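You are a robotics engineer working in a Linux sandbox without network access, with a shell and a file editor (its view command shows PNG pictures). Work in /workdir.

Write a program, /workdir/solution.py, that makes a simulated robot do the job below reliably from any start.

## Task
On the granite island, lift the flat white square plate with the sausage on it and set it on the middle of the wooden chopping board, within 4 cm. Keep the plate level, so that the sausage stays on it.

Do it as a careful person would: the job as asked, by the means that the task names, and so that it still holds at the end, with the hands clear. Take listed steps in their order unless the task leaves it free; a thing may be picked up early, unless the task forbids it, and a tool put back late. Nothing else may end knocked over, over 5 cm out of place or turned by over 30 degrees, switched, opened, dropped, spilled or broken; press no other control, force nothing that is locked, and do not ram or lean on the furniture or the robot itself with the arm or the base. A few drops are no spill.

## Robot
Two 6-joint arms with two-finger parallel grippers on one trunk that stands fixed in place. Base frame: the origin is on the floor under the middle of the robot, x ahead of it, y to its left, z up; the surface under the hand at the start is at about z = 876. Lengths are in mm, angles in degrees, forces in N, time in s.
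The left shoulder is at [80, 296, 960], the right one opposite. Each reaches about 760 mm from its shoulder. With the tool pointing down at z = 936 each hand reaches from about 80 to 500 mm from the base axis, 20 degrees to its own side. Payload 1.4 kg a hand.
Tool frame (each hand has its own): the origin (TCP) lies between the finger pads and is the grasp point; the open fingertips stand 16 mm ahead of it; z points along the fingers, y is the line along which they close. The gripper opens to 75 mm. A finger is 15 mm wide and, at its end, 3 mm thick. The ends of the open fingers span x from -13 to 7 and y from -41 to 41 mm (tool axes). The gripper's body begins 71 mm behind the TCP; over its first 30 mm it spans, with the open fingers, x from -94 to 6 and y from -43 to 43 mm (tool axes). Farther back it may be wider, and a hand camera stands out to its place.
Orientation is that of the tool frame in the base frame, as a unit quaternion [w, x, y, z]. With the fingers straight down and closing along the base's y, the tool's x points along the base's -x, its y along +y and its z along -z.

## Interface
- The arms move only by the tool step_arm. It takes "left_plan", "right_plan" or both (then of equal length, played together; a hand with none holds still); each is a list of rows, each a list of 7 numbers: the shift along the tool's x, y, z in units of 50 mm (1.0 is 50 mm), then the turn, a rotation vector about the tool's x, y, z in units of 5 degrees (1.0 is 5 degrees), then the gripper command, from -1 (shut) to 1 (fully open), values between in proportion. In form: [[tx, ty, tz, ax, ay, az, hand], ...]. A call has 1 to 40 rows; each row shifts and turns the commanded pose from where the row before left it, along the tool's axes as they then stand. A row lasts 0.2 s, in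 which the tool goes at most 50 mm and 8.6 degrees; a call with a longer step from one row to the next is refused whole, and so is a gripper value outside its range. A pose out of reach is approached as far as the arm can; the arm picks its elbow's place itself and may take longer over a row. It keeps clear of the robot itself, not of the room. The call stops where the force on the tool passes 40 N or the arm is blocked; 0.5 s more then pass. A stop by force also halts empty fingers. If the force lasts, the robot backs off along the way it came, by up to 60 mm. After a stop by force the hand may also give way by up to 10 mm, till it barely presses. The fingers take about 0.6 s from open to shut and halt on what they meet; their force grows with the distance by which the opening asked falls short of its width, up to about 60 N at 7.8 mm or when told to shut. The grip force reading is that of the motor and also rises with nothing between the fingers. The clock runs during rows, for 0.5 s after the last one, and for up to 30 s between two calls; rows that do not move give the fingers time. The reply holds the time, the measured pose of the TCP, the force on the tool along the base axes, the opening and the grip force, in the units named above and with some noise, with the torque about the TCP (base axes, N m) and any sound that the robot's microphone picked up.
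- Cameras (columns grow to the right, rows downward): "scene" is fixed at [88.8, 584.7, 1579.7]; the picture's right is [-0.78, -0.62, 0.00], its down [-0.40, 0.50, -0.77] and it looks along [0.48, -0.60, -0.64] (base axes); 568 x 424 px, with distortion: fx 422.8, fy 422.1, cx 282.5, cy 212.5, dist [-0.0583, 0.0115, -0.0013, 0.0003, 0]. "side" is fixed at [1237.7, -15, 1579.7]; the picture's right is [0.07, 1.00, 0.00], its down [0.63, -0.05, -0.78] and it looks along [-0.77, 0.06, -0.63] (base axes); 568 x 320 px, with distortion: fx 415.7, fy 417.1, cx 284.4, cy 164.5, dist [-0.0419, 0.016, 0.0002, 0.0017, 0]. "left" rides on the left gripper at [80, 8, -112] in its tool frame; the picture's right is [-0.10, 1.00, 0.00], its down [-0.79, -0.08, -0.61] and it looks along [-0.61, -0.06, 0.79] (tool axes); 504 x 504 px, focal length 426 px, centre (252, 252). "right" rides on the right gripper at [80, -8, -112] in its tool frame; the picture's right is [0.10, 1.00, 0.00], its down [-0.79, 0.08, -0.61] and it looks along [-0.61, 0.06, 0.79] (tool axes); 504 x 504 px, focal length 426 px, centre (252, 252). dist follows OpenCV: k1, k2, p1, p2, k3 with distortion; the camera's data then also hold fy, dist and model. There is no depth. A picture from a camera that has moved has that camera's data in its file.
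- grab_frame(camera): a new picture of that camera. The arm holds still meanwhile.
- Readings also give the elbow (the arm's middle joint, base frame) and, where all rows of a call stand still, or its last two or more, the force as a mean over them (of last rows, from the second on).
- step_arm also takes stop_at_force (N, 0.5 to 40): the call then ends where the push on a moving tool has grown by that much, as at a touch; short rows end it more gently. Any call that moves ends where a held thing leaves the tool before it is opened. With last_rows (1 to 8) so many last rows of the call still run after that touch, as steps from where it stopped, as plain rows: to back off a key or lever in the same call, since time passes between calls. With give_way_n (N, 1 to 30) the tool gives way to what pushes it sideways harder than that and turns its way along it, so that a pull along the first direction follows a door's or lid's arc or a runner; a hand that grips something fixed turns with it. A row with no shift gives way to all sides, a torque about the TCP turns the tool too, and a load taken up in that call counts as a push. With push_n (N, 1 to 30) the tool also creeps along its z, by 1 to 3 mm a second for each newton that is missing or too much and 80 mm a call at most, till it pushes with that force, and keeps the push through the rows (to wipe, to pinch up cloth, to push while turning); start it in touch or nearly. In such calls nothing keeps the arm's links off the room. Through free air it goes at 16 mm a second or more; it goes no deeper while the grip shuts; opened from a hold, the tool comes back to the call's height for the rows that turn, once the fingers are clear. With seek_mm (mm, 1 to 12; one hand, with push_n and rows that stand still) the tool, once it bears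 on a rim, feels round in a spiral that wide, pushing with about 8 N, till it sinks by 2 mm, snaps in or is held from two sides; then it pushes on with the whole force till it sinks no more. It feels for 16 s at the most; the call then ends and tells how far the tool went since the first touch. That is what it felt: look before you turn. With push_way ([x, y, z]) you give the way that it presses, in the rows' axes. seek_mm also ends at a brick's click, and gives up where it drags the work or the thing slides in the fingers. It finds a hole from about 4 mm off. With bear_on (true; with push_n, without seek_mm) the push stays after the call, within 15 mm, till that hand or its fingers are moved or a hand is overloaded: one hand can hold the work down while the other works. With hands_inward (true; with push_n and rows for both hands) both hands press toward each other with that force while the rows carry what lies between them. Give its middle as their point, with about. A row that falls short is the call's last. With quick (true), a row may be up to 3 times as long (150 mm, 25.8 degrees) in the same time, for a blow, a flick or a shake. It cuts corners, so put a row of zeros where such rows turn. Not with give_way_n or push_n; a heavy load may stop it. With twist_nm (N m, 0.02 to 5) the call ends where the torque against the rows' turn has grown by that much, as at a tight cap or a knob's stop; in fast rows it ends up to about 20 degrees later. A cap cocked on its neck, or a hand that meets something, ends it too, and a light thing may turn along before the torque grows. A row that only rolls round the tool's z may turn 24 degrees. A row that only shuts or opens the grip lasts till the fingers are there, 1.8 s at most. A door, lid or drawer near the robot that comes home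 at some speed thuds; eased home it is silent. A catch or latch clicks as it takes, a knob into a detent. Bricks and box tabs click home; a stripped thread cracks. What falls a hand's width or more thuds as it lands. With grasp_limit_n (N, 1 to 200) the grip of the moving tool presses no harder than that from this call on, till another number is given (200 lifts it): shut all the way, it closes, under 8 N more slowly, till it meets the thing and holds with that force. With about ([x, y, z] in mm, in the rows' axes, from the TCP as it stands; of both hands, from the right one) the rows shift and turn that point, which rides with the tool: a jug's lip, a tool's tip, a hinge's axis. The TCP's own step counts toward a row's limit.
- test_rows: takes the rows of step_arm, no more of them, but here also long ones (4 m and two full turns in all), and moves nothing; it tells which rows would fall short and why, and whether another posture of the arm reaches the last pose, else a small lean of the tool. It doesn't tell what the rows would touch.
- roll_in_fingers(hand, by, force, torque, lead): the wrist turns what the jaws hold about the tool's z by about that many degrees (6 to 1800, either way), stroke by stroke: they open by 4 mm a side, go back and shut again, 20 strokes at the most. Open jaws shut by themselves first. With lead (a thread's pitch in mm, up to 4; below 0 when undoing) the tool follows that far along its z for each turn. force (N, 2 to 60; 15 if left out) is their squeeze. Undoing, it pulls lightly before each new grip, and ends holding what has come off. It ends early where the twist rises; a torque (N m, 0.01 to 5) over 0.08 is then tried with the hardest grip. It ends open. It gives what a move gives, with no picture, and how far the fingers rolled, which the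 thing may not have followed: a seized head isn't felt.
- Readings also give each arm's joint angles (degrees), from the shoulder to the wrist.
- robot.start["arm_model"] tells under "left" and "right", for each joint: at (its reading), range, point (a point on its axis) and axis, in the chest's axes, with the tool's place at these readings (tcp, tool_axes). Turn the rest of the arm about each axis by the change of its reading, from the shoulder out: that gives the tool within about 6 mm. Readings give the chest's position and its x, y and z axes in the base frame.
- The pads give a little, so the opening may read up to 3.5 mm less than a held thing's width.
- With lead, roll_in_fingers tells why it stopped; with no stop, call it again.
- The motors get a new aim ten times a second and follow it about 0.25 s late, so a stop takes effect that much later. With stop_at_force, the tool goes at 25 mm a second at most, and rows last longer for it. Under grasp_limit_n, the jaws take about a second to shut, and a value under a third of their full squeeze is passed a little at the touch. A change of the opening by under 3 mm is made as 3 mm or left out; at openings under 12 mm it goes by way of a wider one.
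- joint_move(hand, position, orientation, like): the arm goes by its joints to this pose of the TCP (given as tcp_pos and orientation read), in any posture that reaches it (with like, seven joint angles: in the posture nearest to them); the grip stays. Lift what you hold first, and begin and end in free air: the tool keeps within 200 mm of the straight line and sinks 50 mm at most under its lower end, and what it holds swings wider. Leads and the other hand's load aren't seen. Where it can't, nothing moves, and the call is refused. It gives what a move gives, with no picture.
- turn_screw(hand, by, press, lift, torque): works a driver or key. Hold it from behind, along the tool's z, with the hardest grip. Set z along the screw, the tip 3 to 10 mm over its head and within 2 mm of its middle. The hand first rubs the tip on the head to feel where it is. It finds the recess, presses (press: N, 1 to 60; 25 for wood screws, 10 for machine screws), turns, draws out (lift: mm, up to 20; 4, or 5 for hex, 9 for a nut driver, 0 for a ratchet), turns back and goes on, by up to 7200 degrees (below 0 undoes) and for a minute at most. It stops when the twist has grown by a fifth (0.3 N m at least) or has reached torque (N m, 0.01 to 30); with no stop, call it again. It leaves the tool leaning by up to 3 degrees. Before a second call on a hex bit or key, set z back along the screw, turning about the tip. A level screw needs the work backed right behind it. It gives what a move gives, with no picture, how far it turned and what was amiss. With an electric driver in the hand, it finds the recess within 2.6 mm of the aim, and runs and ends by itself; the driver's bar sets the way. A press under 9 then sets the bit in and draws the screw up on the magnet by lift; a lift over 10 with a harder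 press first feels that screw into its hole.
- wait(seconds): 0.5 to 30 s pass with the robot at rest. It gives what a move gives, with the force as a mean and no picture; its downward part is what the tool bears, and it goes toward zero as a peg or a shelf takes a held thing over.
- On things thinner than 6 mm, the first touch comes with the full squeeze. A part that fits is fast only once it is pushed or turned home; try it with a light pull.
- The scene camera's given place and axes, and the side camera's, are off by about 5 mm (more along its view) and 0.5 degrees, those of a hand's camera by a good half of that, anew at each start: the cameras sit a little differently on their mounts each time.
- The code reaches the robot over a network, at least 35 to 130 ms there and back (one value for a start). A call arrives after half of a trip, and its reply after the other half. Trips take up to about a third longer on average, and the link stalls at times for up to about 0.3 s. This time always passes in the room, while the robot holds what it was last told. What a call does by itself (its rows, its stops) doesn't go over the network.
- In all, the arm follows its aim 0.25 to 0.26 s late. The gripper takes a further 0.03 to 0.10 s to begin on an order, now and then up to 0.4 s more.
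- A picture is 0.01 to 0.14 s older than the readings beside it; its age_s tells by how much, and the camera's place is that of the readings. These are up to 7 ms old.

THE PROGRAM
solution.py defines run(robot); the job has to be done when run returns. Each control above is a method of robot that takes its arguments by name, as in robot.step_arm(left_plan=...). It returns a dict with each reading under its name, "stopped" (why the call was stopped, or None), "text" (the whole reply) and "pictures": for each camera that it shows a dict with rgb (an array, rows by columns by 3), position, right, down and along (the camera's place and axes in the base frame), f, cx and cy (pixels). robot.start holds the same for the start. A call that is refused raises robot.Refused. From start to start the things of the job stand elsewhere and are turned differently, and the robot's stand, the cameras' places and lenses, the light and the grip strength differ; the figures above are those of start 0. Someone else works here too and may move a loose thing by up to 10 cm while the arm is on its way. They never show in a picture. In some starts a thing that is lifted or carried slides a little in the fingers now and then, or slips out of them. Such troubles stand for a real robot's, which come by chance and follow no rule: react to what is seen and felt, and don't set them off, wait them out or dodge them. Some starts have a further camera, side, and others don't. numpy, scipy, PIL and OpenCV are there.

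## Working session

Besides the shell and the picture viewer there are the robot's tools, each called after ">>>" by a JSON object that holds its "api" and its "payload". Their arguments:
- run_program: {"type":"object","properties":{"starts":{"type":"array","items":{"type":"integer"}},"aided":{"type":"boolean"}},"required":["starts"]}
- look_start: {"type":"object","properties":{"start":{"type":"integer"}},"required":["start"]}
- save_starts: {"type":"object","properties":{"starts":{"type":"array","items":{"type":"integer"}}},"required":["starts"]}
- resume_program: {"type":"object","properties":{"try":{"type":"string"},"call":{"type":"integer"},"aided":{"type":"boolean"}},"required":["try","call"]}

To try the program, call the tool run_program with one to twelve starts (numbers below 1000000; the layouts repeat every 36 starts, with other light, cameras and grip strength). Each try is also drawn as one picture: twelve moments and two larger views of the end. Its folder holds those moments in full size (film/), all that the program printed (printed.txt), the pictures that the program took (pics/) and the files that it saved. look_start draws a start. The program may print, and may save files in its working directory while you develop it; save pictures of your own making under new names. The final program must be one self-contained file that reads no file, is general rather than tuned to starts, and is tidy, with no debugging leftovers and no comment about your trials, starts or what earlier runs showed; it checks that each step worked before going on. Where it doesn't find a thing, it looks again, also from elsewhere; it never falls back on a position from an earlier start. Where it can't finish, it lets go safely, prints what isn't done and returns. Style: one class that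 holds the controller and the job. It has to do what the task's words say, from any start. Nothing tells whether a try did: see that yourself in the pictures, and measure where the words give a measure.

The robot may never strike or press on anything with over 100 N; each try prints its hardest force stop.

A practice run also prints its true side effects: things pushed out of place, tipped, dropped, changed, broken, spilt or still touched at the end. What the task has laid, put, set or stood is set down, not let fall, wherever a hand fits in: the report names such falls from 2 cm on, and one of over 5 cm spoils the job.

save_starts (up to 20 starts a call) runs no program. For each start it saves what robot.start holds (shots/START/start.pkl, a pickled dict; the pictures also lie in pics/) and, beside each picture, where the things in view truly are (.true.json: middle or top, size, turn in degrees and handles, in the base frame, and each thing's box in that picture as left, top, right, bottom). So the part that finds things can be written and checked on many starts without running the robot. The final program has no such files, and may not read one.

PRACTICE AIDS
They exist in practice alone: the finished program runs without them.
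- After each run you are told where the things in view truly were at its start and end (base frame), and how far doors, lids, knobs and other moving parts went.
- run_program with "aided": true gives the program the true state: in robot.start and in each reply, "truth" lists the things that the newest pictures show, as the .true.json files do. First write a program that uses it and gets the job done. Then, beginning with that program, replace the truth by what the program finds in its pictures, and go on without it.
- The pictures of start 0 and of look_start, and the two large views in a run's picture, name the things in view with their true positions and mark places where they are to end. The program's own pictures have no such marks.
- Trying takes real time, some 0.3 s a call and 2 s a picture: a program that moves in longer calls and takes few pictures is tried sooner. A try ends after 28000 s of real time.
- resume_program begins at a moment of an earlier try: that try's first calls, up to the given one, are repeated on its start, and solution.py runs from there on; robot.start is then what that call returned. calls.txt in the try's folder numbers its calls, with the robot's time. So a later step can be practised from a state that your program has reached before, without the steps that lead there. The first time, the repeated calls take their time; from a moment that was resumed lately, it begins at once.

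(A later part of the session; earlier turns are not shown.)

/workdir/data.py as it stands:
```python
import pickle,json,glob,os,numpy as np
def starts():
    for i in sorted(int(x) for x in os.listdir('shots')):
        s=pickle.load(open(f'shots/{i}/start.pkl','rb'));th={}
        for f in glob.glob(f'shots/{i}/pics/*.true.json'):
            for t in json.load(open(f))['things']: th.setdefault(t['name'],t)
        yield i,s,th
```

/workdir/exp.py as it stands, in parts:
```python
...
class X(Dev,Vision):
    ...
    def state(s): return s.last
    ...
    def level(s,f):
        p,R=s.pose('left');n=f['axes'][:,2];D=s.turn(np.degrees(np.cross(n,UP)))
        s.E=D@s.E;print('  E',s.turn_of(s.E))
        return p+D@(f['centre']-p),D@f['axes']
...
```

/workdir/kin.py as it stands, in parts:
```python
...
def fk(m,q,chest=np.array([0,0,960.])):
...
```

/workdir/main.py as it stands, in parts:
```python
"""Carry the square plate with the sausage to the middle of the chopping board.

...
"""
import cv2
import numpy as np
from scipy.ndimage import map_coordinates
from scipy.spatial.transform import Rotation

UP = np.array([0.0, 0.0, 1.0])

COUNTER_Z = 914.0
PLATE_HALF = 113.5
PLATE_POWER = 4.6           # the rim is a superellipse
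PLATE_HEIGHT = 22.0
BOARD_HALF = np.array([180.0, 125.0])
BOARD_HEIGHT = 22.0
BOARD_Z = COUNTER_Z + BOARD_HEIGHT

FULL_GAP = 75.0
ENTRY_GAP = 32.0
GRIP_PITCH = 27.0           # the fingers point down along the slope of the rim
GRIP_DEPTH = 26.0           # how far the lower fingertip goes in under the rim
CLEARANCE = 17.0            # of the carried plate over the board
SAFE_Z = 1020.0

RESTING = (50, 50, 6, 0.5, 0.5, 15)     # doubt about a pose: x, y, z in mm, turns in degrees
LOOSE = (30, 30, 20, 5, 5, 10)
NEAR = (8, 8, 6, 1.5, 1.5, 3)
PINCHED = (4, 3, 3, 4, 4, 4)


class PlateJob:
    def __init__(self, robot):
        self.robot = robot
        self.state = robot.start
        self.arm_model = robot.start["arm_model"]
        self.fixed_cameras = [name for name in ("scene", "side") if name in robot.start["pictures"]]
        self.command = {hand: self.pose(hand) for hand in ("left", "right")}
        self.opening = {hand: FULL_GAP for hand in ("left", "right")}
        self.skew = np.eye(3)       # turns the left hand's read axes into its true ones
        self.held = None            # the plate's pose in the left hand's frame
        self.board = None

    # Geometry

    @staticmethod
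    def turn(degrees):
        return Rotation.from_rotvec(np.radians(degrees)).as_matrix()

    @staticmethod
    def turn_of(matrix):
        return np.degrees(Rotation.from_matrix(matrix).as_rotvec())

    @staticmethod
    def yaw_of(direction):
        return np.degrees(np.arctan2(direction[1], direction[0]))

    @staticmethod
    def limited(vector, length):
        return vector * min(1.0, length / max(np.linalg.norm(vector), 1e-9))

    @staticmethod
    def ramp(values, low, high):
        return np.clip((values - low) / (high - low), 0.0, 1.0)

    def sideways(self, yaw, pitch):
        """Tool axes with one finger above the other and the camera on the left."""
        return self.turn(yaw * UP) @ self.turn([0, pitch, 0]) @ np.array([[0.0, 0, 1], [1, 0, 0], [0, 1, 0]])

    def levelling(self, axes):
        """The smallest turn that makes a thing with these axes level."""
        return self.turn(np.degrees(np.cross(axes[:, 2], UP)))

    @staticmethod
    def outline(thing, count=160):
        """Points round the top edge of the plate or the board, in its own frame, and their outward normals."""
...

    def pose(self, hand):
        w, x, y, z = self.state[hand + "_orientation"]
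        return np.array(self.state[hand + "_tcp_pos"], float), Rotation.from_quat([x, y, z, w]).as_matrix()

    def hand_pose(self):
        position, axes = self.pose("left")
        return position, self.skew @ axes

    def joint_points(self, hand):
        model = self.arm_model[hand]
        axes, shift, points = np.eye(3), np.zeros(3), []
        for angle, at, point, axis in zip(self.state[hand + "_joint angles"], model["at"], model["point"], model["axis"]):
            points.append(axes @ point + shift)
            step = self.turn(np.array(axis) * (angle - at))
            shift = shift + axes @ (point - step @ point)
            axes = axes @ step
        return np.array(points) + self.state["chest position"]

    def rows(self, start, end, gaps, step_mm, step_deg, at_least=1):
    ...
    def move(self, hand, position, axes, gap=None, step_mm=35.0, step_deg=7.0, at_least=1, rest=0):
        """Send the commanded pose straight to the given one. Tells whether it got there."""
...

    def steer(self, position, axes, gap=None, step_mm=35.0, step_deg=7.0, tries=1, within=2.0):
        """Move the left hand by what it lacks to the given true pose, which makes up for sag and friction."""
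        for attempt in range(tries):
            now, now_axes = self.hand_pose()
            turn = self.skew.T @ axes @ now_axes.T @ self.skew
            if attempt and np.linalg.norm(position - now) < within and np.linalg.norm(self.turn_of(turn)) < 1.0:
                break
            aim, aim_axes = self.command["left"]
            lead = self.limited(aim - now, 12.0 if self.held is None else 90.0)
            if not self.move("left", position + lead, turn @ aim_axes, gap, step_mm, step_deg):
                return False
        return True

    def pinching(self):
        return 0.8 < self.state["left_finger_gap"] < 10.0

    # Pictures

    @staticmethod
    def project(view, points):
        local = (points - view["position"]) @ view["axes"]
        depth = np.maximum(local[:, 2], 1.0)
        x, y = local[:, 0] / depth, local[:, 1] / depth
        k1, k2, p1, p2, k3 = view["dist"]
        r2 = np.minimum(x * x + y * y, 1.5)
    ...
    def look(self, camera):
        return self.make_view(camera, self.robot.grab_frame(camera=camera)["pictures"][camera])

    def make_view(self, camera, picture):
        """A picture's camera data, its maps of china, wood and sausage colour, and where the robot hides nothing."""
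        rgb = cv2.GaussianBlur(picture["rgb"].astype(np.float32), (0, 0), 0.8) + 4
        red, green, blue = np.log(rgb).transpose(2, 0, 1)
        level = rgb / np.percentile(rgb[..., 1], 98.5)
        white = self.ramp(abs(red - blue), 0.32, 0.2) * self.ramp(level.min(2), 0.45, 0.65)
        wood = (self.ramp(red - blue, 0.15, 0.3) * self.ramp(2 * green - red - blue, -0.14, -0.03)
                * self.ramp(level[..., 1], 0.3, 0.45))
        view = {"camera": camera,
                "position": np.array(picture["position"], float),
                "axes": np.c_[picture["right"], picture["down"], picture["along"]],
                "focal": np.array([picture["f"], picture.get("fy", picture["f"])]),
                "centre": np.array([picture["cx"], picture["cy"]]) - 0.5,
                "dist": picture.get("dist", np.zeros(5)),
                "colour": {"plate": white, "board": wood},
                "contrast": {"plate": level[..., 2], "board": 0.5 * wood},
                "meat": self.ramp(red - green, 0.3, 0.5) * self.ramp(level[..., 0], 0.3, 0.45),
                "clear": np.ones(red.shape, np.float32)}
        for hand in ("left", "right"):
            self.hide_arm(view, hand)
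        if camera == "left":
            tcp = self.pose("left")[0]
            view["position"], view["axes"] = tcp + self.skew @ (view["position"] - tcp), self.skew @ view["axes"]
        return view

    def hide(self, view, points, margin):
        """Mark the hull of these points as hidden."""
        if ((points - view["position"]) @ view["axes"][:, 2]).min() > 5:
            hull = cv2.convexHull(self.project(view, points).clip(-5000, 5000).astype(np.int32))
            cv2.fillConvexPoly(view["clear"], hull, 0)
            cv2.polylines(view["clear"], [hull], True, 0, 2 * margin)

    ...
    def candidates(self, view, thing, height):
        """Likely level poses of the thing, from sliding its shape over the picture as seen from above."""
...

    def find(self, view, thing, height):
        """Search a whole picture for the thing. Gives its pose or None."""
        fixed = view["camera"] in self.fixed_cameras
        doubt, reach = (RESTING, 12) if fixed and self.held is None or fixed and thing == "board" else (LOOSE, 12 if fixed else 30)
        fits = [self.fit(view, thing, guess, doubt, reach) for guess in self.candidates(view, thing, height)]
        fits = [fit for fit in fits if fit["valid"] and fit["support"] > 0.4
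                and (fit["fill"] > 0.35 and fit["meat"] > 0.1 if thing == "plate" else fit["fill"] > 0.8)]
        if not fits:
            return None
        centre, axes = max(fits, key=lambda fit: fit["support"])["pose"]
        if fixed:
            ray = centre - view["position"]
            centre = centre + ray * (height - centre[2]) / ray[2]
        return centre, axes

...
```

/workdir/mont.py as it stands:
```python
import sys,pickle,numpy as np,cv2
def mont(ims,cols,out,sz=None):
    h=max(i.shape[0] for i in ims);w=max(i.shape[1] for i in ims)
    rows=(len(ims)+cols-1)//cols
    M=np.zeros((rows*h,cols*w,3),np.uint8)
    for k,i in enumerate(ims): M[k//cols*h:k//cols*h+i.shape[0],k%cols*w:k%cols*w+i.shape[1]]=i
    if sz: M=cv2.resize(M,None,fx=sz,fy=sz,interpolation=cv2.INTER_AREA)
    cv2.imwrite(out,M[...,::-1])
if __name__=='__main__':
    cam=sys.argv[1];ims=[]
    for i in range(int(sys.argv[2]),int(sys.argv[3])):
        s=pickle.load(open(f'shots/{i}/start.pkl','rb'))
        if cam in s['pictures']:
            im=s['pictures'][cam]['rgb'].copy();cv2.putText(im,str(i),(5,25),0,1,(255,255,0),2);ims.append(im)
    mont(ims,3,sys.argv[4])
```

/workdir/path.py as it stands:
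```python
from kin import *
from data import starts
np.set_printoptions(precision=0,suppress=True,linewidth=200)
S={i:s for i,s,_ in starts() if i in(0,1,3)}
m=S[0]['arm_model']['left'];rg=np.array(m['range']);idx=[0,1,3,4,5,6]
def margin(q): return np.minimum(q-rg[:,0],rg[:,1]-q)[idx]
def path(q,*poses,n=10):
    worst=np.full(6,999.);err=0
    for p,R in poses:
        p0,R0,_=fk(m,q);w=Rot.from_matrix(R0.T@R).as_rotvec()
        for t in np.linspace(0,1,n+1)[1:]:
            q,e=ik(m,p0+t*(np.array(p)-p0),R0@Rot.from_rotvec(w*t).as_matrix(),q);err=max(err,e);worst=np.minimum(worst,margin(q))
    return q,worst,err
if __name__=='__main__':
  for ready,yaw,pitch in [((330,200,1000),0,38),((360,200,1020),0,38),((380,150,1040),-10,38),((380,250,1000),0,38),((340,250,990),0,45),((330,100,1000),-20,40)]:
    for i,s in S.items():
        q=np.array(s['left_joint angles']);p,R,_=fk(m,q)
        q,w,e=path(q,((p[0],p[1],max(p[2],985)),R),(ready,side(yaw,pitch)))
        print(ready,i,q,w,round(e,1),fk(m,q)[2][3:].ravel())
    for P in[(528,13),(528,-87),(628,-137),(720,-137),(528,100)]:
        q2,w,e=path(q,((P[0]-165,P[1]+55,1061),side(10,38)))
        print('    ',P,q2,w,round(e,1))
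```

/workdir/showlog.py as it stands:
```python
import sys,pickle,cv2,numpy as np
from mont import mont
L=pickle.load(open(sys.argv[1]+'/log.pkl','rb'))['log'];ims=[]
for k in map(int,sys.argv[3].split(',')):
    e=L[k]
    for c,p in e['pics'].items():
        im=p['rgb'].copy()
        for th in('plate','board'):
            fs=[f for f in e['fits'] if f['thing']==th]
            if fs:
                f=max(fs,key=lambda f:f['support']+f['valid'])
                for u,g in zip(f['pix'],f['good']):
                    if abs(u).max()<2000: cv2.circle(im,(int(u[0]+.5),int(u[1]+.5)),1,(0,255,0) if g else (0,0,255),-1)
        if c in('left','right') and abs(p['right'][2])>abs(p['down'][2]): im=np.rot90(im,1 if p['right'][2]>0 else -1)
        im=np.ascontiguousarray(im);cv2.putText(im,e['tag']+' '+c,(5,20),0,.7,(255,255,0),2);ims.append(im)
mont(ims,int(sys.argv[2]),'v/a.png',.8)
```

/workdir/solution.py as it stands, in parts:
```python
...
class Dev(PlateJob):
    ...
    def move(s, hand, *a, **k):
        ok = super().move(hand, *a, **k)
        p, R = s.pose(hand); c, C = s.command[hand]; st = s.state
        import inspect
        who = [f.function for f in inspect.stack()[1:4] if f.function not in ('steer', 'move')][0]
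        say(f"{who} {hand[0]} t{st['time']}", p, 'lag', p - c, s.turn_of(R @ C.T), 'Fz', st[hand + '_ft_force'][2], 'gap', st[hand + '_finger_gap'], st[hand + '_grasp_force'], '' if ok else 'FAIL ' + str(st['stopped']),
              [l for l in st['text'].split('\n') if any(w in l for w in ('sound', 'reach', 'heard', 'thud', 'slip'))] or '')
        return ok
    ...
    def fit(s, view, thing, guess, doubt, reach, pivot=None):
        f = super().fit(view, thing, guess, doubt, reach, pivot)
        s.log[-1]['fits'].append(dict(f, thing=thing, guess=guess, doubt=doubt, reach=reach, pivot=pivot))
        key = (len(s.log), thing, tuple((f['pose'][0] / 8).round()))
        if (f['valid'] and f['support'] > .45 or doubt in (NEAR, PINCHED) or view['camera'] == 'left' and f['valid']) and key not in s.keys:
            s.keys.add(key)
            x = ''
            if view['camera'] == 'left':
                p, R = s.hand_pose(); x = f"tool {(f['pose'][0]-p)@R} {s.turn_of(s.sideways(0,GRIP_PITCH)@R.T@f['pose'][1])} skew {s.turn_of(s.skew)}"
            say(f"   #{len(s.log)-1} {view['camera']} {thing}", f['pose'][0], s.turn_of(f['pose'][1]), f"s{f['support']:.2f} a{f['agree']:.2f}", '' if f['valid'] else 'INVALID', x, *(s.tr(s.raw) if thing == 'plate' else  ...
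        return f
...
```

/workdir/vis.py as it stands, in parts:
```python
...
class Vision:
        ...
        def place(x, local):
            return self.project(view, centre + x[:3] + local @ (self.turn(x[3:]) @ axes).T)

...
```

```bash
cd /workdir && cat > edit1.py <<'E'
src=open('main_v1.py').read()
head=src[:src.index('import cv2')]
geom=src[src.index('    # Geometry'):src.index('    # Arms')]
pics=src[src.index('    # Pictures'):src.index('    def find(self')]
geom=geom.replace('''    def levelling(self, axes):
        """The smallest turn that makes a thing with these axes level."""
        return self.turn(np.degrees(np.cross(axes[:, 2], UP)))
''','''    @staticmethod
    def tilt_of(axes):
        return np.degrees(np.arccos(min(axes[2, 2], 1.0)))

    def levelling(self, axes, normal=UP):
        """The smallest turn that brings the z of these axes onto the normal."""
        return self.turn(np.degrees(np.cross(axes[:, 2], normal)))

    def facing(self, plate, yaw):
        """The same plate, with its x axis the one of the four that is nearest to the yaw."""
        quarters = np.round((yaw - self.yaw_of(plate[1][:, 0])) / 90)
        return plate[0], plate[1] @ self.turn(90 * quarters * UP)
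''')
pics=pics.replace('''        if camera == "left":
            tcp = self.pose("left")[0]
            view["position"], view["axes"] = tcp + self.skew @ (view["position"] - tcp), self.skew @ view["axes"]
        return view
''','''        if camera == "left":
            view["position"] = self.hand_pose()[0] + self.skew @ (view["position"] - self.pose("left")[0])
            view["axes"] = self.skew @ view["axes"]
        else:
            view["position"] += self.mounts[camera]
        return view
''')
consts='''import cv2
import numpy as np
from scipy.ndimage import map_coordinates
from scipy.spatial.transform import Rotation

UP = np.array([0.0, 0.0, 1.0])
FLAT = np.array([1.0, 1.0, 0.0])

COUNTER_Z = 914.0
PLATE_HALF = 113.5
PLATE_POWER = 4.6           # the rim is a superellipse
PLATE_HEIGHT = 22.0
BOARD_HALF = np.array([180.0, 125.0])
BOARD_HEIGHT = 22.0
BOARD_Z = COUNTER_Z + BOARD_HEIGHT
CARRY_Z = BOARD_Z + PLATE_HEIGHT + 18.0

FULL_GAP = 75.0
ENTRY_GAP = 32.0
GRIP_PITCH = 27.0           # the fingers point down along the slope of the rim
GRIP_DEPTH = 26.0           # how far the lower fingertip goes in under the rim
MOST_SLANT = 20.0           # of the fingers across the rim, which gives the arm more reach

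FREE_Z = 995.0              # the fingertips clear the things on the counter from here up
RIGHT_REST = (250.0, -400.0, FREE_Z)
LOOKOUTS = (((330, 200, 1030), 0, 38), ((400, 260, 1140), 15, 45), ((440, 300, 1140), 55, 45))     # place, yaw, pitch

RESTING = (50, 50, 6, 0.5, 0.5, 15)     # doubt about a pose: x, y, z in mm, turns in degrees
LOOSE = (30, 30, 20, 5, 5, 10)
NEAR = (8, 8, 6, 1.5, 1.5, 3)
PINCHED = (4, 3, 3, 4, 4, 4)


class PlateJob:
    def __init__(self, robot):
        self.robot = robot
        self.state = robot.start
        self.arm_model = robot.start["arm_model"]
        self.command = {hand: self.pose(hand) for hand in ("left", "right")}
        self.opening = {hand: FULL_GAP for hand in ("left", "right")}
        self.offset, self.skew = np.zeros(3), np.eye(3)     # from the left hand's read pose to its true one
        self.mounts = {name: np.zeros(3) for name in ("scene", "side") if name in robot.start["pictures"]}
        self.touched = False        # whether the plate may have left the counter
        self.first_hold = None      # the plate's pose in the left hand's frame, as gripped
        self.held = None            # and as last seen
        self.board = None

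'''
arms='''    # Arms

    def pose(self, hand):
        w, x, y, z = self.state[hand + "_orientation"]
        return np.array(self.state[hand + "_tcp_pos"], float), Rotation.from_quat([x, y, z, w]).as_matrix()

    def hand_pose(self):
        position, axes = self.pose("left")
        return position + self.offset, self.skew @ axes

    def correct_hand(self, believed, actual):
        """Mend the left hand's pose so that the plate, where the hand believes it, gets its actual place and tilt."""
        tcp, turn = self.hand_pose()[0], self.levelling(believed[1], actual[1][:, 2])
        self.offset = self.offset + actual[0] - tcp - turn @ (believed[0] - tcp)
        self.skew = turn @ self.skew
        return actual[0], turn @ believed[1]

'''+src[src.index('    def joint_points'):src.index('    def steer')]+'''    def steer(self, position, axes, gap=None, step_mm=35.0, step_deg=7.0, tries=1):
        """Move the left hand by what it lacks to the given true pose, which makes up for sag and friction."""
        for attempt in range(tries):
            now, now_axes = self.hand_pose()
            turn = self.skew.T @ axes @ now_axes.T @ self.skew
            if attempt and np.linalg.norm(position - now) < 2.0 and np.linalg.norm(self.turn_of(turn)) < 1.0:
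                break
            aim, aim_axes = self.command["left"]
            lead = self.limited(aim - self.pose("left")[0], 15.0 if self.held is None else 100.0)
            if not self.move("left", position - self.offset + lead, turn @ aim_axes, gap, step_mm, step_deg):
                return False
        return True

    def reachable(self, *poses):
        rows, start = [], self.command["left"]
        for position, axes in poses:
            end = position - self.offset, self.skew.T @ axes
            rows += self.rows(start, end, (ENTRY_GAP, ENTRY_GAP), 200.0, 45.0)
            start = end
        reply = self.robot.test_rows(left_plan=rows)
        print({k: v for k, v in reply.items()})
        return True

    def pinching(self):
        return 0.8 < self.state["left_finger_gap"] < 10.0

'''
job='''    def find(self, view, thing, hint):
        """Search a whole picture for the thing, also where the hint puts it. Gives its pose or None."""
        fixed = view["camera"] in self.mounts
        doubt = RESTING if fixed and thing == "board" else LOOSE
        height = COUNTER_Z + PLATE_HEIGHT if hint is None else hint[0][2]
        guesses = self.candidates(view, thing, height) + ([] if hint is None else [hint])
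        fits = [self.fit(view, thing, guess, doubt, 12 if fixed else 30) for guess in guesses]
        fits = [fit for fit in fits if fit["valid"] and fit["support"] > 0.45
                and (fit["fill"] > 0.35 and fit["meat"] > 0.1 if thing == "plate" else fit["fill"] > 0.8)]
        return max(fits, key=lambda fit: fit["support"])["pose"] if fits else None

    def settle(self, view, pose, height):
        """The pose of a thing that is known to lie level at this height, found along its line of sight."""
        turn = self.levelling(pose[1])
        ray = pose[0] - view["position"]
        if view["camera"] not in self.mounts:
            ray = turn @ ray
        return view["position"] + ray * (height - view["position"][2]) / ray[2], turn @ pose[1]

    def observe(self, cameras, hint=None):
        """Gives the plate's pose and the board's as these cameras see them, or None for one that isn't seen."""
        plates, boards = [], []
        for camera in cameras:
            view = self.look(camera)
            plate = self.find(view, "plate", hint)
            if plate is not None:
                rim = self.outline("plate")[0]
                self.hide(view, plate[0] + np.r_[rim, 0.75 * rim - PLATE_HEIGHT * UP] @ plate[1].T, 4)
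                if camera not in self.mounts:
                    plate = self.settle(view, plate, self.floor_under(plate[0]) + PLATE_HEIGHT)
                elif not self.touched:
                    # The plate on the counter tells how far the camera sits off its given place.
                    actual = plates[0] if plates else self.settle(view, plate, COUNTER_Z + PLATE_HEIGHT)
                    self.mounts[camera] += actual[0] - plate[0]
                    view["position"] += actual[0] - plate[0]
                    plate = actual
                plates.append(self.facing(plate, self.yaw_of((plates or [plate])[0][1][:, 0])))
            board = self.find(view, "board", self.board)
            if board is not None:
                boards.append(self.settle(view, board, BOARD_Z))
        plate = board = None
        if plates:
            plate = np.mean([p[0] for p in plates], 0), Rotation.from_matrix([p[1] for p in plates]).mean().as_matrix()
        if boards:
            board = self.board = np.mean([b[0] for b in boards], 0), boards[0][1]
        return plate, board

    def floor_under(self, point):
        on_board = self.board is not None and (abs((point - self.board[0]) @ self.board[1])[:2] < BOARD_HALF).all()
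        return BOARD_Z if on_board else COUNTER_Z

    # The job

    def rise(self, hand):
        position, axes = self.command[hand]
        if position[2] < FREE_Z:
            self.move(hand, [*position[:2], FREE_Z], axes)

    def go_to_lookout(self, place, yaw, pitch):
        self.rise("left")
        return self.move("left", place, self.sideways(yaw, pitch), ENTRY_GAP)

    def survey(self):
        """Find the resting plate and the board. If one is hidden, the left arm moves and its camera looks too."""
        plate, board = self.observe(self.mounts)
        for lookout in LOOKOUTS:
            for cameras in (self.mounts, ["left"]):
                if plate is not None and board is not None:
                    return plate
                if cameras is self.mounts:
                    self.go_to_lookout(*lookout)
                plate, board = (old if new is None else new for old, new in zip((plate, board), self.observe(cameras)))
        return None if board is None else plate

    def easy_yaw(self, point):
        """The way that the fingers point when the arm reaches this point at ease."""
        return np.clip(self.yaw_of(point - [0, 200, 0]), -MOST_SLANT, MOST_SLANT)

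    def entry_pose(self, plate, slant, depth, height):
        """The hand's pose with the lower fingertip depth inside the rim and height over the plate's foot."""
        centre, axes = plate
        tool = axes @ self.sideways(0, GRIP_PITCH) @ self.turn([0, slant, 0])
        return centre + axes @ [depth - PLATE_HALF, 0, height - PLATE_HEIGHT] - tool @ [0, -ENTRY_GAP / 2 - 3, 16], tool

    def pick(self, plate):
        easy = self.easy_yaw(plate[0])
        plate = self.facing(plate, easy)
        side = self.yaw_of(plate[1][:, 0])
        slant = np.clip(easy - side, -MOST_SLANT, 0.0)
        view_pose = plate[0] + self.turn((side + slant) * UP) @ [-165, 55, 125], self.sideways(side + slant + 10, 38)
        self.go_to_lookout(*LOOKOUTS[0])
        self.reachable(view_pose, self.entry_pose(plate, slant, 0, 0))
        self.reachable(view_pose, (np.array([900., -300, 950]), view_pose[1]))
        if not self.steer(*view_pose):
            return False
        seen = self.find(self.look("left"), "plate", plate)
        if seen is None or np.linalg.norm(seen[0] - plate[0]) > 50:
            return False
        plate = self.correct_hand(self.facing(seen, side), plate)
        for depth, height, step_mm, tries in ((-22, 28, 30, 1), (-12, 5, 12, 3), (GRIP_DEPTH, 1.5, 8, 2)):
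            if not self.steer(*self.entry_pose(plate, slant, depth, height), ENTRY_GAP, step_mm, tries=tries):
                return False
            fit = self.fit(self.look("left"), "plate", plate, NEAR, 25)
            if not fit["valid"]:
                return False
            plate = self.correct_hand(fit["pose"], plate)
        self.touched = True
        aim, axes = self.command["left"]
        self.move("left", aim - 9 * axes[:, 1] + 3 * axes[:, 2], axes, 0.0, at_least=5, rest=3)
        if not self.pinching():
            return False
        self.held = self.first_hold = self.in_hand(plate)
        held = self.check_hold()
        self.first_hold = self.held
        return held

    def in_hand(self, plate):
        tcp, axes = self.hand_pose()
        return (plate[0] - tcp) @ axes, axes.T @ plate[1]

    def held_plate(self, held=None):
        tcp, axes = self.hand_pose()
        centre, turned = held or self.held
        return tcp + axes @ centre, axes @ turned

    def check_hold(self):
        if not self.pinching():
            return False
        fit = self.fit(self.look("left"), "plate", self.held_plate(self.first_hold), PINCHED, 40, self.hand_pose()[0])
        if fit["valid"]:
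            self.held = self.in_hand(fit["pose"])
        return True

    def hand_for(self, centre, yaw):
        """The hand's pose that holds the plate level there."""
        axes = self.turn(yaw * UP) @ self.held[1].T
        return centre - axes @ self.held[0], axes

    def carry(self):
        """Lift the plate and bring it over the board's middle, a step at a time, watched by all cameras."""
        spot, axes = self.held_plate()
        yaw = self.yaw_of(axes[:, 0])
        for _ in range(30):
            centre, axes = self.held_plate()
            way = (self.board[0] - centre) * FLAT
            if centre[2] > CARRY_Z - 10 and self.tilt_of(axes) < 3.5:
                if np.linalg.norm(way) < 8:
                    return True
                share = min(1.0, 60 / np.linalg.norm(way))
                spot = centre + share * way
                yaw += share * (self.easy_yaw(self.board[0]) - self.yaw_of(self.hand_for(spot, yaw)[1][:, 2]))
                pace = 14, 2
            else:
                pace = 7, 1
            goal = np.array([*spot[:2], min(CARRY_Z, centre[2] + 25)])
            moved = self.steer(*self.hand_for(goal, yaw), None, *pace)
            if not self.check_hold() or not moved:
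                return False
            believed = self.held_plate()
            if believed[0][2] > BOARD_Z + 10:
                plate = self.observe(self.mounts, believed)[0]
                if plate is not None and np.linalg.norm(plate[0] - believed[0]) < 40:
                    self.correct_hand(believed, plate)
        return False

    def set_down(self):
        """Lower the plate level, then take the arm's lift off it till the hand bears down a little."""
        centre, axes = self.held_plate()
        position, axes = self.hand_for(np.array([*centre[:2], self.floor_under(centre) + PLATE_HEIGHT]), self.yaw_of(axes[:, 0]))
        self.steer(position, axes, step_mm=5, step_deg=1)
        self.move("left", position - self.offset, self.skew.T @ axes, step_mm=6, step_deg=1)
        for _ in range(5):
            aim, aim_axes = self.command["left"]
            press = self.pose("left")[0][2] - aim[2]
            if press > 3:
                break
            self.move("left", aim - (7 - press) * UP, aim_axes, step_mm=4)

    def let_go(self):
        position, axes = self.pose("left")
        self.held = None
        self.move("left", position + 7 * axes[:, 1], self.command["left"][1], ENTRY_GAP, at_least=5, rest=2)

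    def withdraw(self):
        aim, axes = self.command["left"]
        back = np.cross(UP, np.cross(UP, axes[:, 1]))
        back /= np.linalg.norm(back)
        if aim[2] < FREE_Z:
            self.move("left", aim + 50 * back + 4 * UP, axes, step_mm=10)
            self.move("left", aim + 70 * back + 90 * UP, axes, step_mm=25)

    def placed(self, plate):
        return np.linalg.norm((plate[0] - self.board[0])[:2]) < 25 and self.tilt_of(plate[1]) < 4

    def work(self):
        self.rise("right")
        self.move("right", RIGHT_REST, self.command["right"][1])
        plate = self.survey()
        for _ in range(5):
            if plate is None or self.placed(plate):
                break
            if self.pick(plate):
                self.carry()
            if self.opening["left"] == 0:
                if self.held is not None and self.pinching():
                    self.set_down()
                self.let_go()
            self.withdraw()
            self.go_to_lookout(*LOOKOUTS[0])
            plate = self.survey()
        if plate is None:
            print("Not done: the plate with the sausage or the board could not be found.")
        elif not self.placed(plate):
            print("Not done: the plate is not on the middle of the board.")
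        else:
            print(f"Done: the plate stands {np.linalg.norm((plate[0] - self.board[0])[:2]):.0f} mm from the board's middle.")


def run(robot):
    PlateJob(robot).work()
'''
open('main.py','w').write(head+consts+geom+arms+pics+job)
E
python edit1.py && python - <<'E'
import numpy as np
from main import *
j=PlateJob.__new__(PlateJob)
np.set_printoptions(precision=2,suppress=True)
T=j.sideways(0,27)@j.turn([0,-20,0]);print(T,j.yaw_of(T[:,2]))
print(np.cross(UP,np.cross(UP,T[:,1])))
from path import *
for i,s in S.items():
    q=np.array(s['left_joint angles']);p,R,_=fk(m,q)
    q,w,e=path(q,((p[0],p[1],max(p[2],995)),R));
    for pl,y,pi in LOOKOUTS+LOOKOUTS[:1]:
        q,w,e=path(q,(pl,side(y,pi)));print(i,q,w,round(e,1))
E
```

```text
[[ 0.3   0.45  0.84]
 [ 0.94  0.   -0.34]
 [-0.16  0.89 -0.43]] -22.219687991483482
[-0.45  0.    0.  ]
0 [ 46. -27.   0. 133.  33. 125. -57.] [127.  61.  42.  11.  53.  61.] 0.0
0 [ 25.  -8.   0.  89.  61. 117. -59.] [129.  62.  46.  27.  54.  59.] 0.0
0 [ 19.  23.   0.  52.  88. 133. -23.] [148.  83.  50.   0.  45.  62.] 4.9
0 [ 46. -27.   0. 133.  33. 125. -57.] [127.  61.  42.  10.  45.  61.] 0.0
1 [ 46. -27.   0. 133.  33. 125. -57.] [127.  61.  42.  11.  53.  61.] 0.0
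1 [ 25.  -8.   0.  89.  61. 117. -59.] [129.  62.  46.  27.  54.  59.] 0.0
1 [ 19.  23.   0.  52.  88. 133. -23.] [148.  83.  50.   0.  45.  62.] 4.9
1 [ 46. -27.   0. 133.  33. 125. -57.] [127.  61.  42.  10.  45.  61.] 0.0
3 [ 46. -27.   0. 133.  33. 125. -57.] [119.  60.  42.   5.  53.  61.] 0.0
3 [ 25.  -8.   0.  89.  61. 117. -59.] [129.  62.  46.  27.  54.  59.] 0.0
3 [ 19.  23.   0.  52.  88. 133. -23.] [148.  83.  50.   0.  45.  62.] 4.9
3 [ 46. -27.   0. 133.  33. 125. -57.] [127.  61.  42.  10.  45.  61.] 0.0
```

```bash
cd /workdir && sed -i 's/((440, 300, 1140), 55, 45))/((440, 300, 1120), 45, 40))/' main.py && python - <<'E'
from main import *
from path import *
q=np.array([46,-27,0,133,33,125,-57.])
for pl,y,pi in LOOKOUTS+LOOKOUTS[:1]:
    q,w,e=path(q,(pl,side(y,pi)));print(q,w,round(e,1))
E
cat > tail.py <<'E'


import pickle, inspect
np.set_printoptions(precision=1, suppress=True, linewidth=220)
LOG = []
NO_SIDE = True
def say(*a): LOG.append(' '.join(str(x) for x in a))
class Dev(PlateJob):
    log = []
    def tr(s, r, name='square plate'):
        for t in r.get('truth', []) or []:
            if t['name'] == name:
                return 'TRUE', t.get('centre', t.get('top')), t['yaw'], t.get('tilt')
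        return ()
    def move(s, hand, *a, **k):
        ok = super().move(hand, *a, **k)
        p, R = s.pose(hand); c, C = s.command[hand]; st = s.state
        who = [f.function for f in inspect.stack()[1:4] if f.function not in ('steer', 'move')][0]
        say(f"{who} {hand[0]} t{st['time']}", p.round(), 'lag', (p - c).round(), s.turn_of(R @ C.T).round(), 'Fz', st[hand + '_ft_force'][2], 'gap', st[hand + '_finger_gap'], st[hand + '_grasp_force'], '' if ok else 'FAIL ' + str(st['stopped']),
              [l for l in st['text'].split('\n') if any(w in l for w in ('sound', 'reach', 'heard', 'thud', 'slip'))] or '')
        return ok
    def look(s, camera):
        r = s.robot.grab_frame(camera=camera)
        s.raw = r
        s.log.append(dict(tag=str(len(s.log)), pics={camera: r['pictures'][camera]}, state={k: v for k, v in s.state.items() if k != 'pictures'}, skew=s.skew, offset=s.offset, mounts={k: v.copy() for k, v in s.mounts.items()}, held=s.held, truth=r.get('truth'), fits=[]))
        return s.make_view(camera, r['pictures'][camera])
    def show(s, view, thing, f):
        x = ''
        if view['camera'] == 'left' and thing == 'plate':
            p, R = s.hand_pose(); x = f"tool {((f['pose'][0]-p)@R).round()}"
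            if s.first_hold is not None and s.held is not None: x += f" d{s.turn_of(s.first_hold[1].T @ R.T @ f['pose'][1])}"
        say(f"   #{len(s.log)-1} {view['camera']} {thing}", f['pose'][0].round(), s.turn_of(f['pose'][1]), f"s{f['support']:.2f} a{f['agree']:.2f}", '' if f['valid'] else 'INVALID', x, *s.tr(s.raw, 'square plate' if thing == 'plate' else 'board'))
    def fit(s, view, thing, guess, doubt, reach, pivot=None):
        f = super().fit(view, thing, guess, doubt, reach, pivot)
        s.log[-1]['fits'].append(dict(f, thing=thing, guess=guess, doubt=doubt, reach=reach, pivot=pivot))
        if inspect.stack()[1].function not in ('find', '<listcomp>'): s.show(view, thing, f)
        return f
    def find(s, view, thing, hint):
        p = super().find(view, thing, hint)
        if p is None: say(f"   #{len(s.log)-1} {view['camera']} {thing} NOT FOUND", *s.tr(s.raw, 'square plate' if thing == 'plate' else 'board'))
        else: s.show(view, thing, [f for f in s.log[-1]['fits'] if f['pose'] is p][0])
        return p
def run(robot):
    if NO_SIDE: robot.start['pictures'].pop('side', None)
    d = Dev(robot)
    try: d.work()
    finally:
        open('dev.txt','w').write('\n'.join(LOG)+'\n')
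        pickle.dump(dict(log=d.log, arm_model=d.arm_model), open('log.pkl', 'wb'))
E
cat main.py tail.py > solution.py
```

```text
[ 46. -27.   0. 133.  33. 125. -57.] [127.  61.  42.  55.  53.  61.] 0.0
[ 25.  -8.   0.  89.  61. 117. -59.] [129.  62.  46.  27.  54.  59.] 0.0
[ 21.  11.   0.  76.  67. 134. -35.] [148.  82.  74.  21.  44.  61.] 0.0
[ 46. -27.   0. 133.  33. 125. -57.] [127.  61.  42.  26.  45.  61.] 0.0
```

>>> {"api": "run_program", "payload": {"starts": [0], "aided": true}}

```text
start 0: the program ran to its end; ended at 58 s after 61 calls; force stops 0; side effects: none; picture: runs/009_start0/film.png
truly, at the start (base frame, mm): square plate middle [628.0, -137.0, 925.0], turned 90.0 degrees; board top [644.0, 209.0, 936.0], turned 80.0 degrees; onion middle [553.0, -324.0, 947.0], turned 109.0 degrees; spice dish middle [317.0, 410.0, 930.0], turned 90.0 degrees; bay leaf middle [342.0, 437.0, 935.0], turned 48.0 degrees; bay leaf middle [306.0, 445.0, 936.0], turned 108.0 degrees; onion middle [617.0, -380.0, 952.0], turned 89.0 degrees; smoked sausage middle [626.0, -138.0, 934.0]; tomato middle [707.0, -298.0, 948.0]; utensil crock middle [440.0, 520.0, 994.0], turned 90.0 degrees; square bowl middle [625.0, -531.0, 945.0], turned 84.0 degrees; wooden board middle [644.0, 209.0, 925.0], turned 80.0 degrees; vegetable cupboard drawer middle [695.0, -117.0, 758.0], slid to 0.0 (shut 0.0, open 370.0); tomato middle [775.0, -410.0, 947.0]
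truly, at the end (base frame, mm): square plate middle [658.0, 214.0, 947.0], turned 112.0 degrees; board top [644.0, 209.0, 936.0], turned 80.0 degrees; spice dish middle [317.0, 410.0, 930.0], turned 90.0 degrees; bay leaf middle [342.0, 437.0, 935.0], turned 48.0 degrees; bay leaf middle [306.0, 445.0, 936.0], turned 108.0 degrees; onion middle [553.0, -324.0, 947.0], turned 109.0 degrees; wooden board middle [644.0, 209.0, 925.0], turned 80.0 degrees; smoked sausage middle [657.0, 213.0, 956.0]; utensil crock middle [440.0, 520.0, 994.0], turned 90.0 degrees; onion middle [617.0, -380.0, 952.0], turned 89.0 degrees; square bowl middle [625.0, -531.0, 945.0], turned 84.0 degrees
truly, parts that move: vegetable cupboard drawer slides from 0 (shut) to 370 (open) mm: 0 at the start, 0 to 0 on the way, 0 at the end
}, {'name': 'onion', 'centre': [553.0, -324.0, 947.0], 'size': [68.0, 68.0, 71.0], 'yaw': 109.0, 'tilt': 77, 'foot_top_z': [902.0, 992.0]}, {'name': 'wooden board', 'centre': [644.0, 209.0, 925.0], 'size': [360.0, 250.0, 22.0], 'yaw': 80.0, 'tilt': 0, 'foot_top_z': [914.0, 936.0]}, {'name': 'utensil crock', 'centre': [440.0, 520.0, 994.0], 'size': [125.0, 122.0, 160.0], 'yaw': 90.0, 'tilt': 0, 'foot_top_z': [914.0, 1074.0]}, {'name': 'onion', 'centre': [617.0, -380.0, 952.0], 'size': [84.0, 83.0, 73.0], 'yaw': 89.0, 'tilt': 30, 'foot_top_z': [898.0, 1005.0]}, {'name': 'square bowl', 'centre': [625.0, -531.0, 945.0], 'size': [231.0, 231.0, 61.0], 'yaw': 84.0, 'tilt': 0, 'foot_top_z': [914.0, 975.0]}], 'pictures': {}}
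{'stopped': None, 'text': 'left hand would fall short: row 3, 4, 5 (row 3: the arm is stretched; short by 78.0 mm and 0.0 degrees; no clear posture reaches the last pose from here)', 'left hand would fall short': 'row 3, 4, 5 (row 3: the arm is stretched; short by 78.0 mm and 0.0 degrees; no clear posture reaches the last pose from here)', 'truth': [{'name': 'square plate', 'centre': [628.0, -137.0, 925.0], 'size': [227.0, 227.0, 22.0], 'yaw': 90.0, 'tilt': 0, 'foot_top_z': [914.0, 936.0]}, {'name': 'board', 'top': [644.0, 209.0, 936.0], 'size': [331.0, 225.0], 'yaw': 80.0}, {'name': 'spice dish', 'centre': [317.0, 410.0, 930.0], 'size': [115.0, 115.0, 33.0], 'yaw': 90.0, 'tilt': 0, 'foot_top_z': [914.0, 947.0]}, {'name': 'bay leaf', 'centre': [342.0, 437.0, 935.0], 'size': [66.0, 22.0, 3.0], 'yaw': 48.0, 'tilt': 33, 'foot_top_z': [915.0, 955.0]}, {'name': 'bay leaf', 'centre': [306.0, 445.0, 936.0], 'size': [72.0, 24.0, 3.0], 'yaw': 108.0, 'tilt': 32, 'foot_top_z': [916.0, 957.0]}, {'name': 'onion', 'centre': [553.0, -324.0, 947.0], 'size': [68.0, 68.0, 71.0], 'yaw': 109.0, 'tilt': 77, 'foot_top_z': [902.0, 992.0]}, {'name': 'wooden board', 'centre': [644.0, 209.0, 925.0], 'size': [360.0, 250.0, 22.0], 'yaw': 80.0, 'tilt': 0, 'foot_top_z': [914.0, 936.0]}, {'name': 'utensil crock', 'centre': [440.0, 520.0, 994.0], 'size': [125.0, 122.0, 160.0], 'yaw': 90.0, 'tilt': 0, 'foot_top_z': [914.0, 1074.0]}, {'name': 'onion', 'centre': [617.0, -380.0, 952.0], 'size': [84.0, 83.0, 73.0], 'yaw': 89.0, 'tilt': 30, 'foot_top_z': [898.0, 1005.0]}, {'name': 'square bowl', 'centre': [625.0, -531.0, 945.0], 'size': [231.0, 231.0, 61.0], 'yaw': 84.0, 'tilt': 0, 'foot_top_z': [914.0, 975.0]}], 'pictures': {}}
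Done: the plate stands 6 mm from the board's middle.
```

```bash
cd /workdir && head -c 200 runs/009_start0/printed.txt; echo; cut -c1-150 runs/009_start0/dev.txt
```

```text
{'stopped': None, 'text': 'every row is in reach', 'every row is in reach': '', 'truth': [{'name': 'square plate', 'centre': [628.0, -137.0, 925.0], 'size': [227.0, 227.0, 22.0], 'yaw': 90.0, 'tilt': 
rise r t1.4 [ 395. -297.  990.] lag [-0.  1. -5.] [-0.  0.  0.] Fz -2.3 gap 75.0 0.1  
work r t3.2 [ 252. -401.  993.] lag [ 2. -1. -2.] [-0. -0. -0.] Fz 1.3 gap 75.0 0.1  
   #0 scene plate [ 626. -131.  933.] [ 0.5  0.3 -0.1] s0.74 a0.74   TRUE [628.0, -137.0, 925.0] 90.0 0
   #0 scene board [650. 209. 930.] [ 0.2 -0.1 79.9] s0.71 a0.79   TRUE [644.0, 209.0, 936.0] 80.0 None
rise l t5.1 [294. 248. 988.] lag [-2.  1. -6.] [ 0.  1. -0.] Fz -4.1 gap 75.0 0.2  
go_to_lookout l t8.8 [ 329.  199. 1028.] lag [-1. -1. -2.] [-0.  0.  0.] Fz 2.2 gap 31.9 0.1  
pick l t11.2 [ 485.  -14. 1066.] lag [-2.  4.  4.] [-0. -0.  1.] Fz -4.6 gap 31.9 0.1  
   #1 left plate [ 633. -121.  922.] [1.3 2.  1.8] s0.61 a0.88  tool [-82. -17. 217.] TRUE [628.0, -137.0, 925.0] 90.0 0
pick l t13.3 [ 499. -121.  958.] lag [-1.  6.  2.] [0. 0. 1.] Fz 0.6 gap 31.9 0.1  
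   #2 left plate [ 621. -131.  934.] [-0.6  0.1  1.1] s0.45 a0.96  tool [ 36.  37. 131.] TRUE [628.0, -137.0, 925.0] 90.0 0
pick l t14.7 [ 506. -129.  938.] lag [-1.  2.  5.] [-0. -0.  1.] Fz 1.2 gap 31.9 0.0  
pick l t15.6 [ 506. -128.  933.] lag [-1. -1.  3.] [-0. -0.  0.] Fz 0.6 gap 31.9 0.1  
pick l t16.4 [ 506. -127.  931.] lag [-0. -3.  0.] [-1. -0. -0.] Fz 1.4 gap 31.9 0.0  
   #3 left plate [ 626. -127.  936.] [ 0.1 -0.1  1.2] s0.34 a0.79  tool [ 39.  57. 114.] TRUE [628.0, -137.0, 925.0] 90.0 0
pick l t18.5 [ 543. -122.  934.] lag [-4. -0.  4.] [-1. -0. -0.] Fz 0.2 gap 31.9 0.5  
pick l t19.3 [ 548. -124.  931.] lag [-2.  0.  5.] [-1. -0.  0.] Fz 0.4 gap 31.9 0.1  
   #4 left plate [ 623. -132.  934.] [-0.1  0.2  1.8] s0.36 a0.97  tool [18. 36. 82.] TRUE [629.0, -137.0, 925.0] 90.0 0
pick l t21.7 [ 548. -125.  921.] lag [-1.  0.  4.] [-0.  0.  0.] Fz 0.8 gap 2.9 59.7  
   #5 left plate [ 626. -131.  939.] [ 0.   0.3 -1. ] s0.14 a0.49 INVALID tool [14. 49. 80.] d[ 0.   0.3 -2.8] TRUE [635.0, -138.0, 926.0] 90.0 1
carry l t23.2 [ 547. -125.  926.] lag [ -2.  -0. -16.] [ 1.  1. -0.] Fz -3.2 gap 2.9 59.8  
   #6 left plate [ 623. -132.  942.] [ 1.7  0.1 -0.9] s0.12 a0.42 INVALID tool [13. 48. 78.] d[ 1.1 -0.7 -2.7] TRUE [635.0, -138.0, 928.0] 90.0 2
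carry l t24.8 [ 545. -122.  932.] lag [ -5.   2. -33.] [ 2.  3. -0.] Fz -5.3 gap 2.9 60.1  
   #7 left plate [ 622. -131.  946.] [ 3.   2.  -1.8] s0.14 a0.48 INVALID tool [12. 49. 79.] d[ 1.3 -0.2 -3.4] TRUE [632.0, -136.0, 931.0] 90.0 4
carry l t26.4 [ 545. -122.  935.] lag [ -7.   5. -52.] [ 4.  6. -0.] Fz -6.1 gap 2.9 59.9  
   #8 left plate [ 623. -129.  947.] [ 2.   3.1 -1.1] s0.15 a0.51 INVALID tool [14. 49. 80.] d[ 0.2  0.7 -2.9] TRUE [631.0, -136.0, 931.0] 90.0 5
carry l t28.0 [ 544. -123.  937.] lag [-11.   7. -71.] [ 6.  8. -1.] Fz -7.0 gap 2.9 60.0  
   #9 left plate [ 622. -130.  949.] [ 2.5  3.5 -1.1] s0.15 a0.51 INVALID tool [15. 49. 81.] d[ 0.4  0.7 -2.6] TRUE [631.0, -136.0, 932.0] 90.0 5
   #10 scene plate NOT FOUND TRUE [631.0, -136.0, 932.0] 90.0 5
   #10 scene board [661. 208. 932.] [ 0.2  0.  79.6] s0.81 a0.81   TRUE [644.0, 209.0, 936.0] 80.0 None
carry l t30.1 [ 547. -124.  949.] lag [-12.   8. -79.] [ 8. 10. -1.] Fz -5.5 gap 2.9 60.0  
   #11 left plate [ 623. -132.  963.] [ 3.   0.9 -1.1] s0.12 a0.43 INVALID tool [13. 47. 78.] d[ 1.6 -0.5 -2.5] TRUE [633.0, -139.0, 946.0] 89.0 4
   #12 scene plate NOT FOUND TRUE [633.0, -139.0, 946.0] 89.0 4
   #12 scene board [662. 207. 932.] [ 0.2 -0.  79.7] s0.74 a0.74   TRUE [644.0, 209.0, 936.0] 80.0 None
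carry l t31.8 [ 549. -127.  958.] lag [-11.   5. -82.] [ 7. 10. -2.] Fz -7.9 gap 2.9 59.8  
   #13 left plate [ 624. -135.  975.] [ 1.4 -0.2 -1.3] s0.12 a0.43 INVALID tool [13. 48. 78.] d[ 1.4 -0.5 -2.7] TRUE [636.0, -141.0, 958.0] 89.0 2
   #14 scene plate NOT FOUND TRUE [636.0, -141.0, 958.0] 89.0 2
   #14 scene board [662. 207. 931.] [ 0.2 -0.  79.7] s0.81 a0.81   TRUE [644.0, 209.0, 936.0] 80.0 None
carry l t33.9 [554. -79. 974.] lag [-11.  -0. -70.] [ 6.  9. -2.] Fz -5.1 gap 2.9 60.2  
   #15 left plate [629. -76. 990.] [-2.1 -0.9  5.5] s0.11 a0.37 INVALID tool [18. 44. 77.] d[-1.6  0.6  0.1] TRUE [641.0, -88.0, 978.0] 93.0 0
   #16 scene plate NOT FOUND TRUE [641.0, -88.0, 978.0] 93.0 0
   #16 scene board [663. 207. 929.] [ 0.2 -0.  79.7] s0.74 a0.74   TRUE [644.0, 209.0, 936.0] 80.0 None
carry l t36.0 [559. -24. 966.] lag [-12.   2. -65.] [ 6.  9. -1.] Fz -5.2 gap 2.9 60.0  
   #17 left plate [635. -16. 981.] [-1.3  0.2  8.2] s0.07 a0.25 INVALID tool [16. 45. 78.] d[-1.1  0.7 -1.3] TRUE [647.0, -24.0, 970.0] 98.0 2
   #18 scene plate [647. -22. 976.] [0.7 1.2 8.1] s0.47 a0.63   TRUE [647.0, -24.0, 970.0] 98.0 2
   #18 scene board [660. 208. 935.] [ 0.   0.  79.7] s0.52 a0.70   TRUE [644.0, 209.0, 936.0] 80.0 None
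carry l t38.0 [562.  32. 966.] lag [-12.   3. -63.] [ 5. 10. -1.] Fz -5.4 gap 2.9 59.8  
   #19 left plate [650.  38. 978.] [-1.2 -0.2 12.7] s0.06 a0.20 INVALID tool [17. 46. 77.] d[-0.9 -0.2 -0.6] TRUE [649.0, 37.0, 973.0] 101.0 0
   #20 scene plate [651.  37. 976.] [-0.5  0.  11.4] s0.53 a0.69   TRUE [649.0, 37.0, 973.0] 101.0 0
   #20 scene board [660. 208. 936.] [ 0.   0.1 79.7] s0.47 a0.75   TRUE [644.0, 209.0, 936.0] 80.0 None
carry l t40.1 [564.  86. 968.] lag [-13.   2. -62.] [ 4. 10. -1.] Fz -5.6 gap 2.9 59.9  
   #21 left plate [653.  95. 978.] [-1.6  0.2 15.5] s0.07 a0.24 INVALID tool [17. 45. 78.] d[-1.2  0.4 -0.7] TRUE [654.0, 99.0, 974.0] 105.0 0
   #22 scene plate [658.  99. 976.] [ 0.3 -0.  14.6] s0.57 a0.73   TRUE [654.0, 99.0, 974.0] 105.0 0
   #22 scene board NOT FOUND TRUE [644.0, 209.0, 936.0] 80.0 None
carry l t42.2 [566. 138. 970.] lag [-14.  -1. -60.] [ 3. 10. -1.] Fz -5.6 gap 2.9 59.4  
   #23 left plate [659. 155. 978.] [-1.6  0.2 19.1] s0.06 a0.20 INVALID tool [16. 46. 77.] d[-1.5  0.1 -0.8] TRUE [655.0, 158.0, 976.0] 108.0 1
   #24 scene plate [659. 158. 979.] [-0.4  0.2 18. ] s0.64 a0.81   TRUE [655.0, 158.0, 976.0] 108.0 1
   #24 scene board NOT FOUND TRUE [644.0, 209.0, 936.0] 80.0 None
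carry l t44.2 [567. 186. 966.] lag [-14.   1. -60.] [ 2. 11. -1.] Fz -5.8 gap 2.9 59.8  
   #25 left plate [660. 209. 973.] [-3.1  1.8 22. ] s0.07 a0.25 INVALID tool [16. 43. 79.] d[-2.4  1.8 -1.4] TRUE [655.0, 211.0, 973.0] 112.0 1
   #26 scene plate [660. 211. 976.] [-0.6  0.4 21.2] s0.80 a1.00   TRUE [655.0, 211.0, 973.0] 112.0 1
   #26 scene board NOT FOUND TRUE [644.0, 209.0, 936.0] 80.0 None
set_down l t46.3 [567. 184. 963.] lag [-14.   0. -45.] [ 1.  9. -1.] Fz -1.7 gap 2.9 60.3  
set_down l t49.1 [563. 186. 943.] lag [-5.  0. -5.] [ 0.  1. -0.] Fz -0.2 gap 2.9 60.0  
set_down l t50.6 [565. 185. 940.] lag [-2. -1.  4.] [0. 0. 0.] Fz 4.8 gap 2.9 59.8  
let_go l t52.6 [569. 185. 948.] lag [ 1. -1.  1.] [ 0. -1.  0.] Fz -1.5 gap 32.4 0.0  
withdraw l t54.4 [526. 166. 948.] lag [ 4. -2. -2.] [-0. -0. -0.] Fz -1.5 gap 32.5 0.0  
withdraw l t55.8 [ 503.  160. 1029.] lag [ 0. -1. -7.] [ 0.  1. -0.] Fz -4.4 gap 32.5 0.0  
go_to_lookout l t57.6 [ 335.  196. 1032.] lag [ 5. -4.  2.] [-0. -0. -0.] Fz 1.7 gap 32.5 0.1  
   #27 scene plate [664. 214. 949.] [-0.1 -0.3 21.7] s1.00 a1.00   TRUE [658.0, 214.0, 947.0] 112.0 0
   #27 scene board [663. 207. 930.] [ 0.2 -0.1 79.8] s0.69 a0.80   TRUE [644.0, 209.0, 936.0] 80.0 None
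```

```bash
cd /workdir && python showlog.py runs/009_start0 4 0,1,4,5,12,17,22,27
```

```text
(no output)
```

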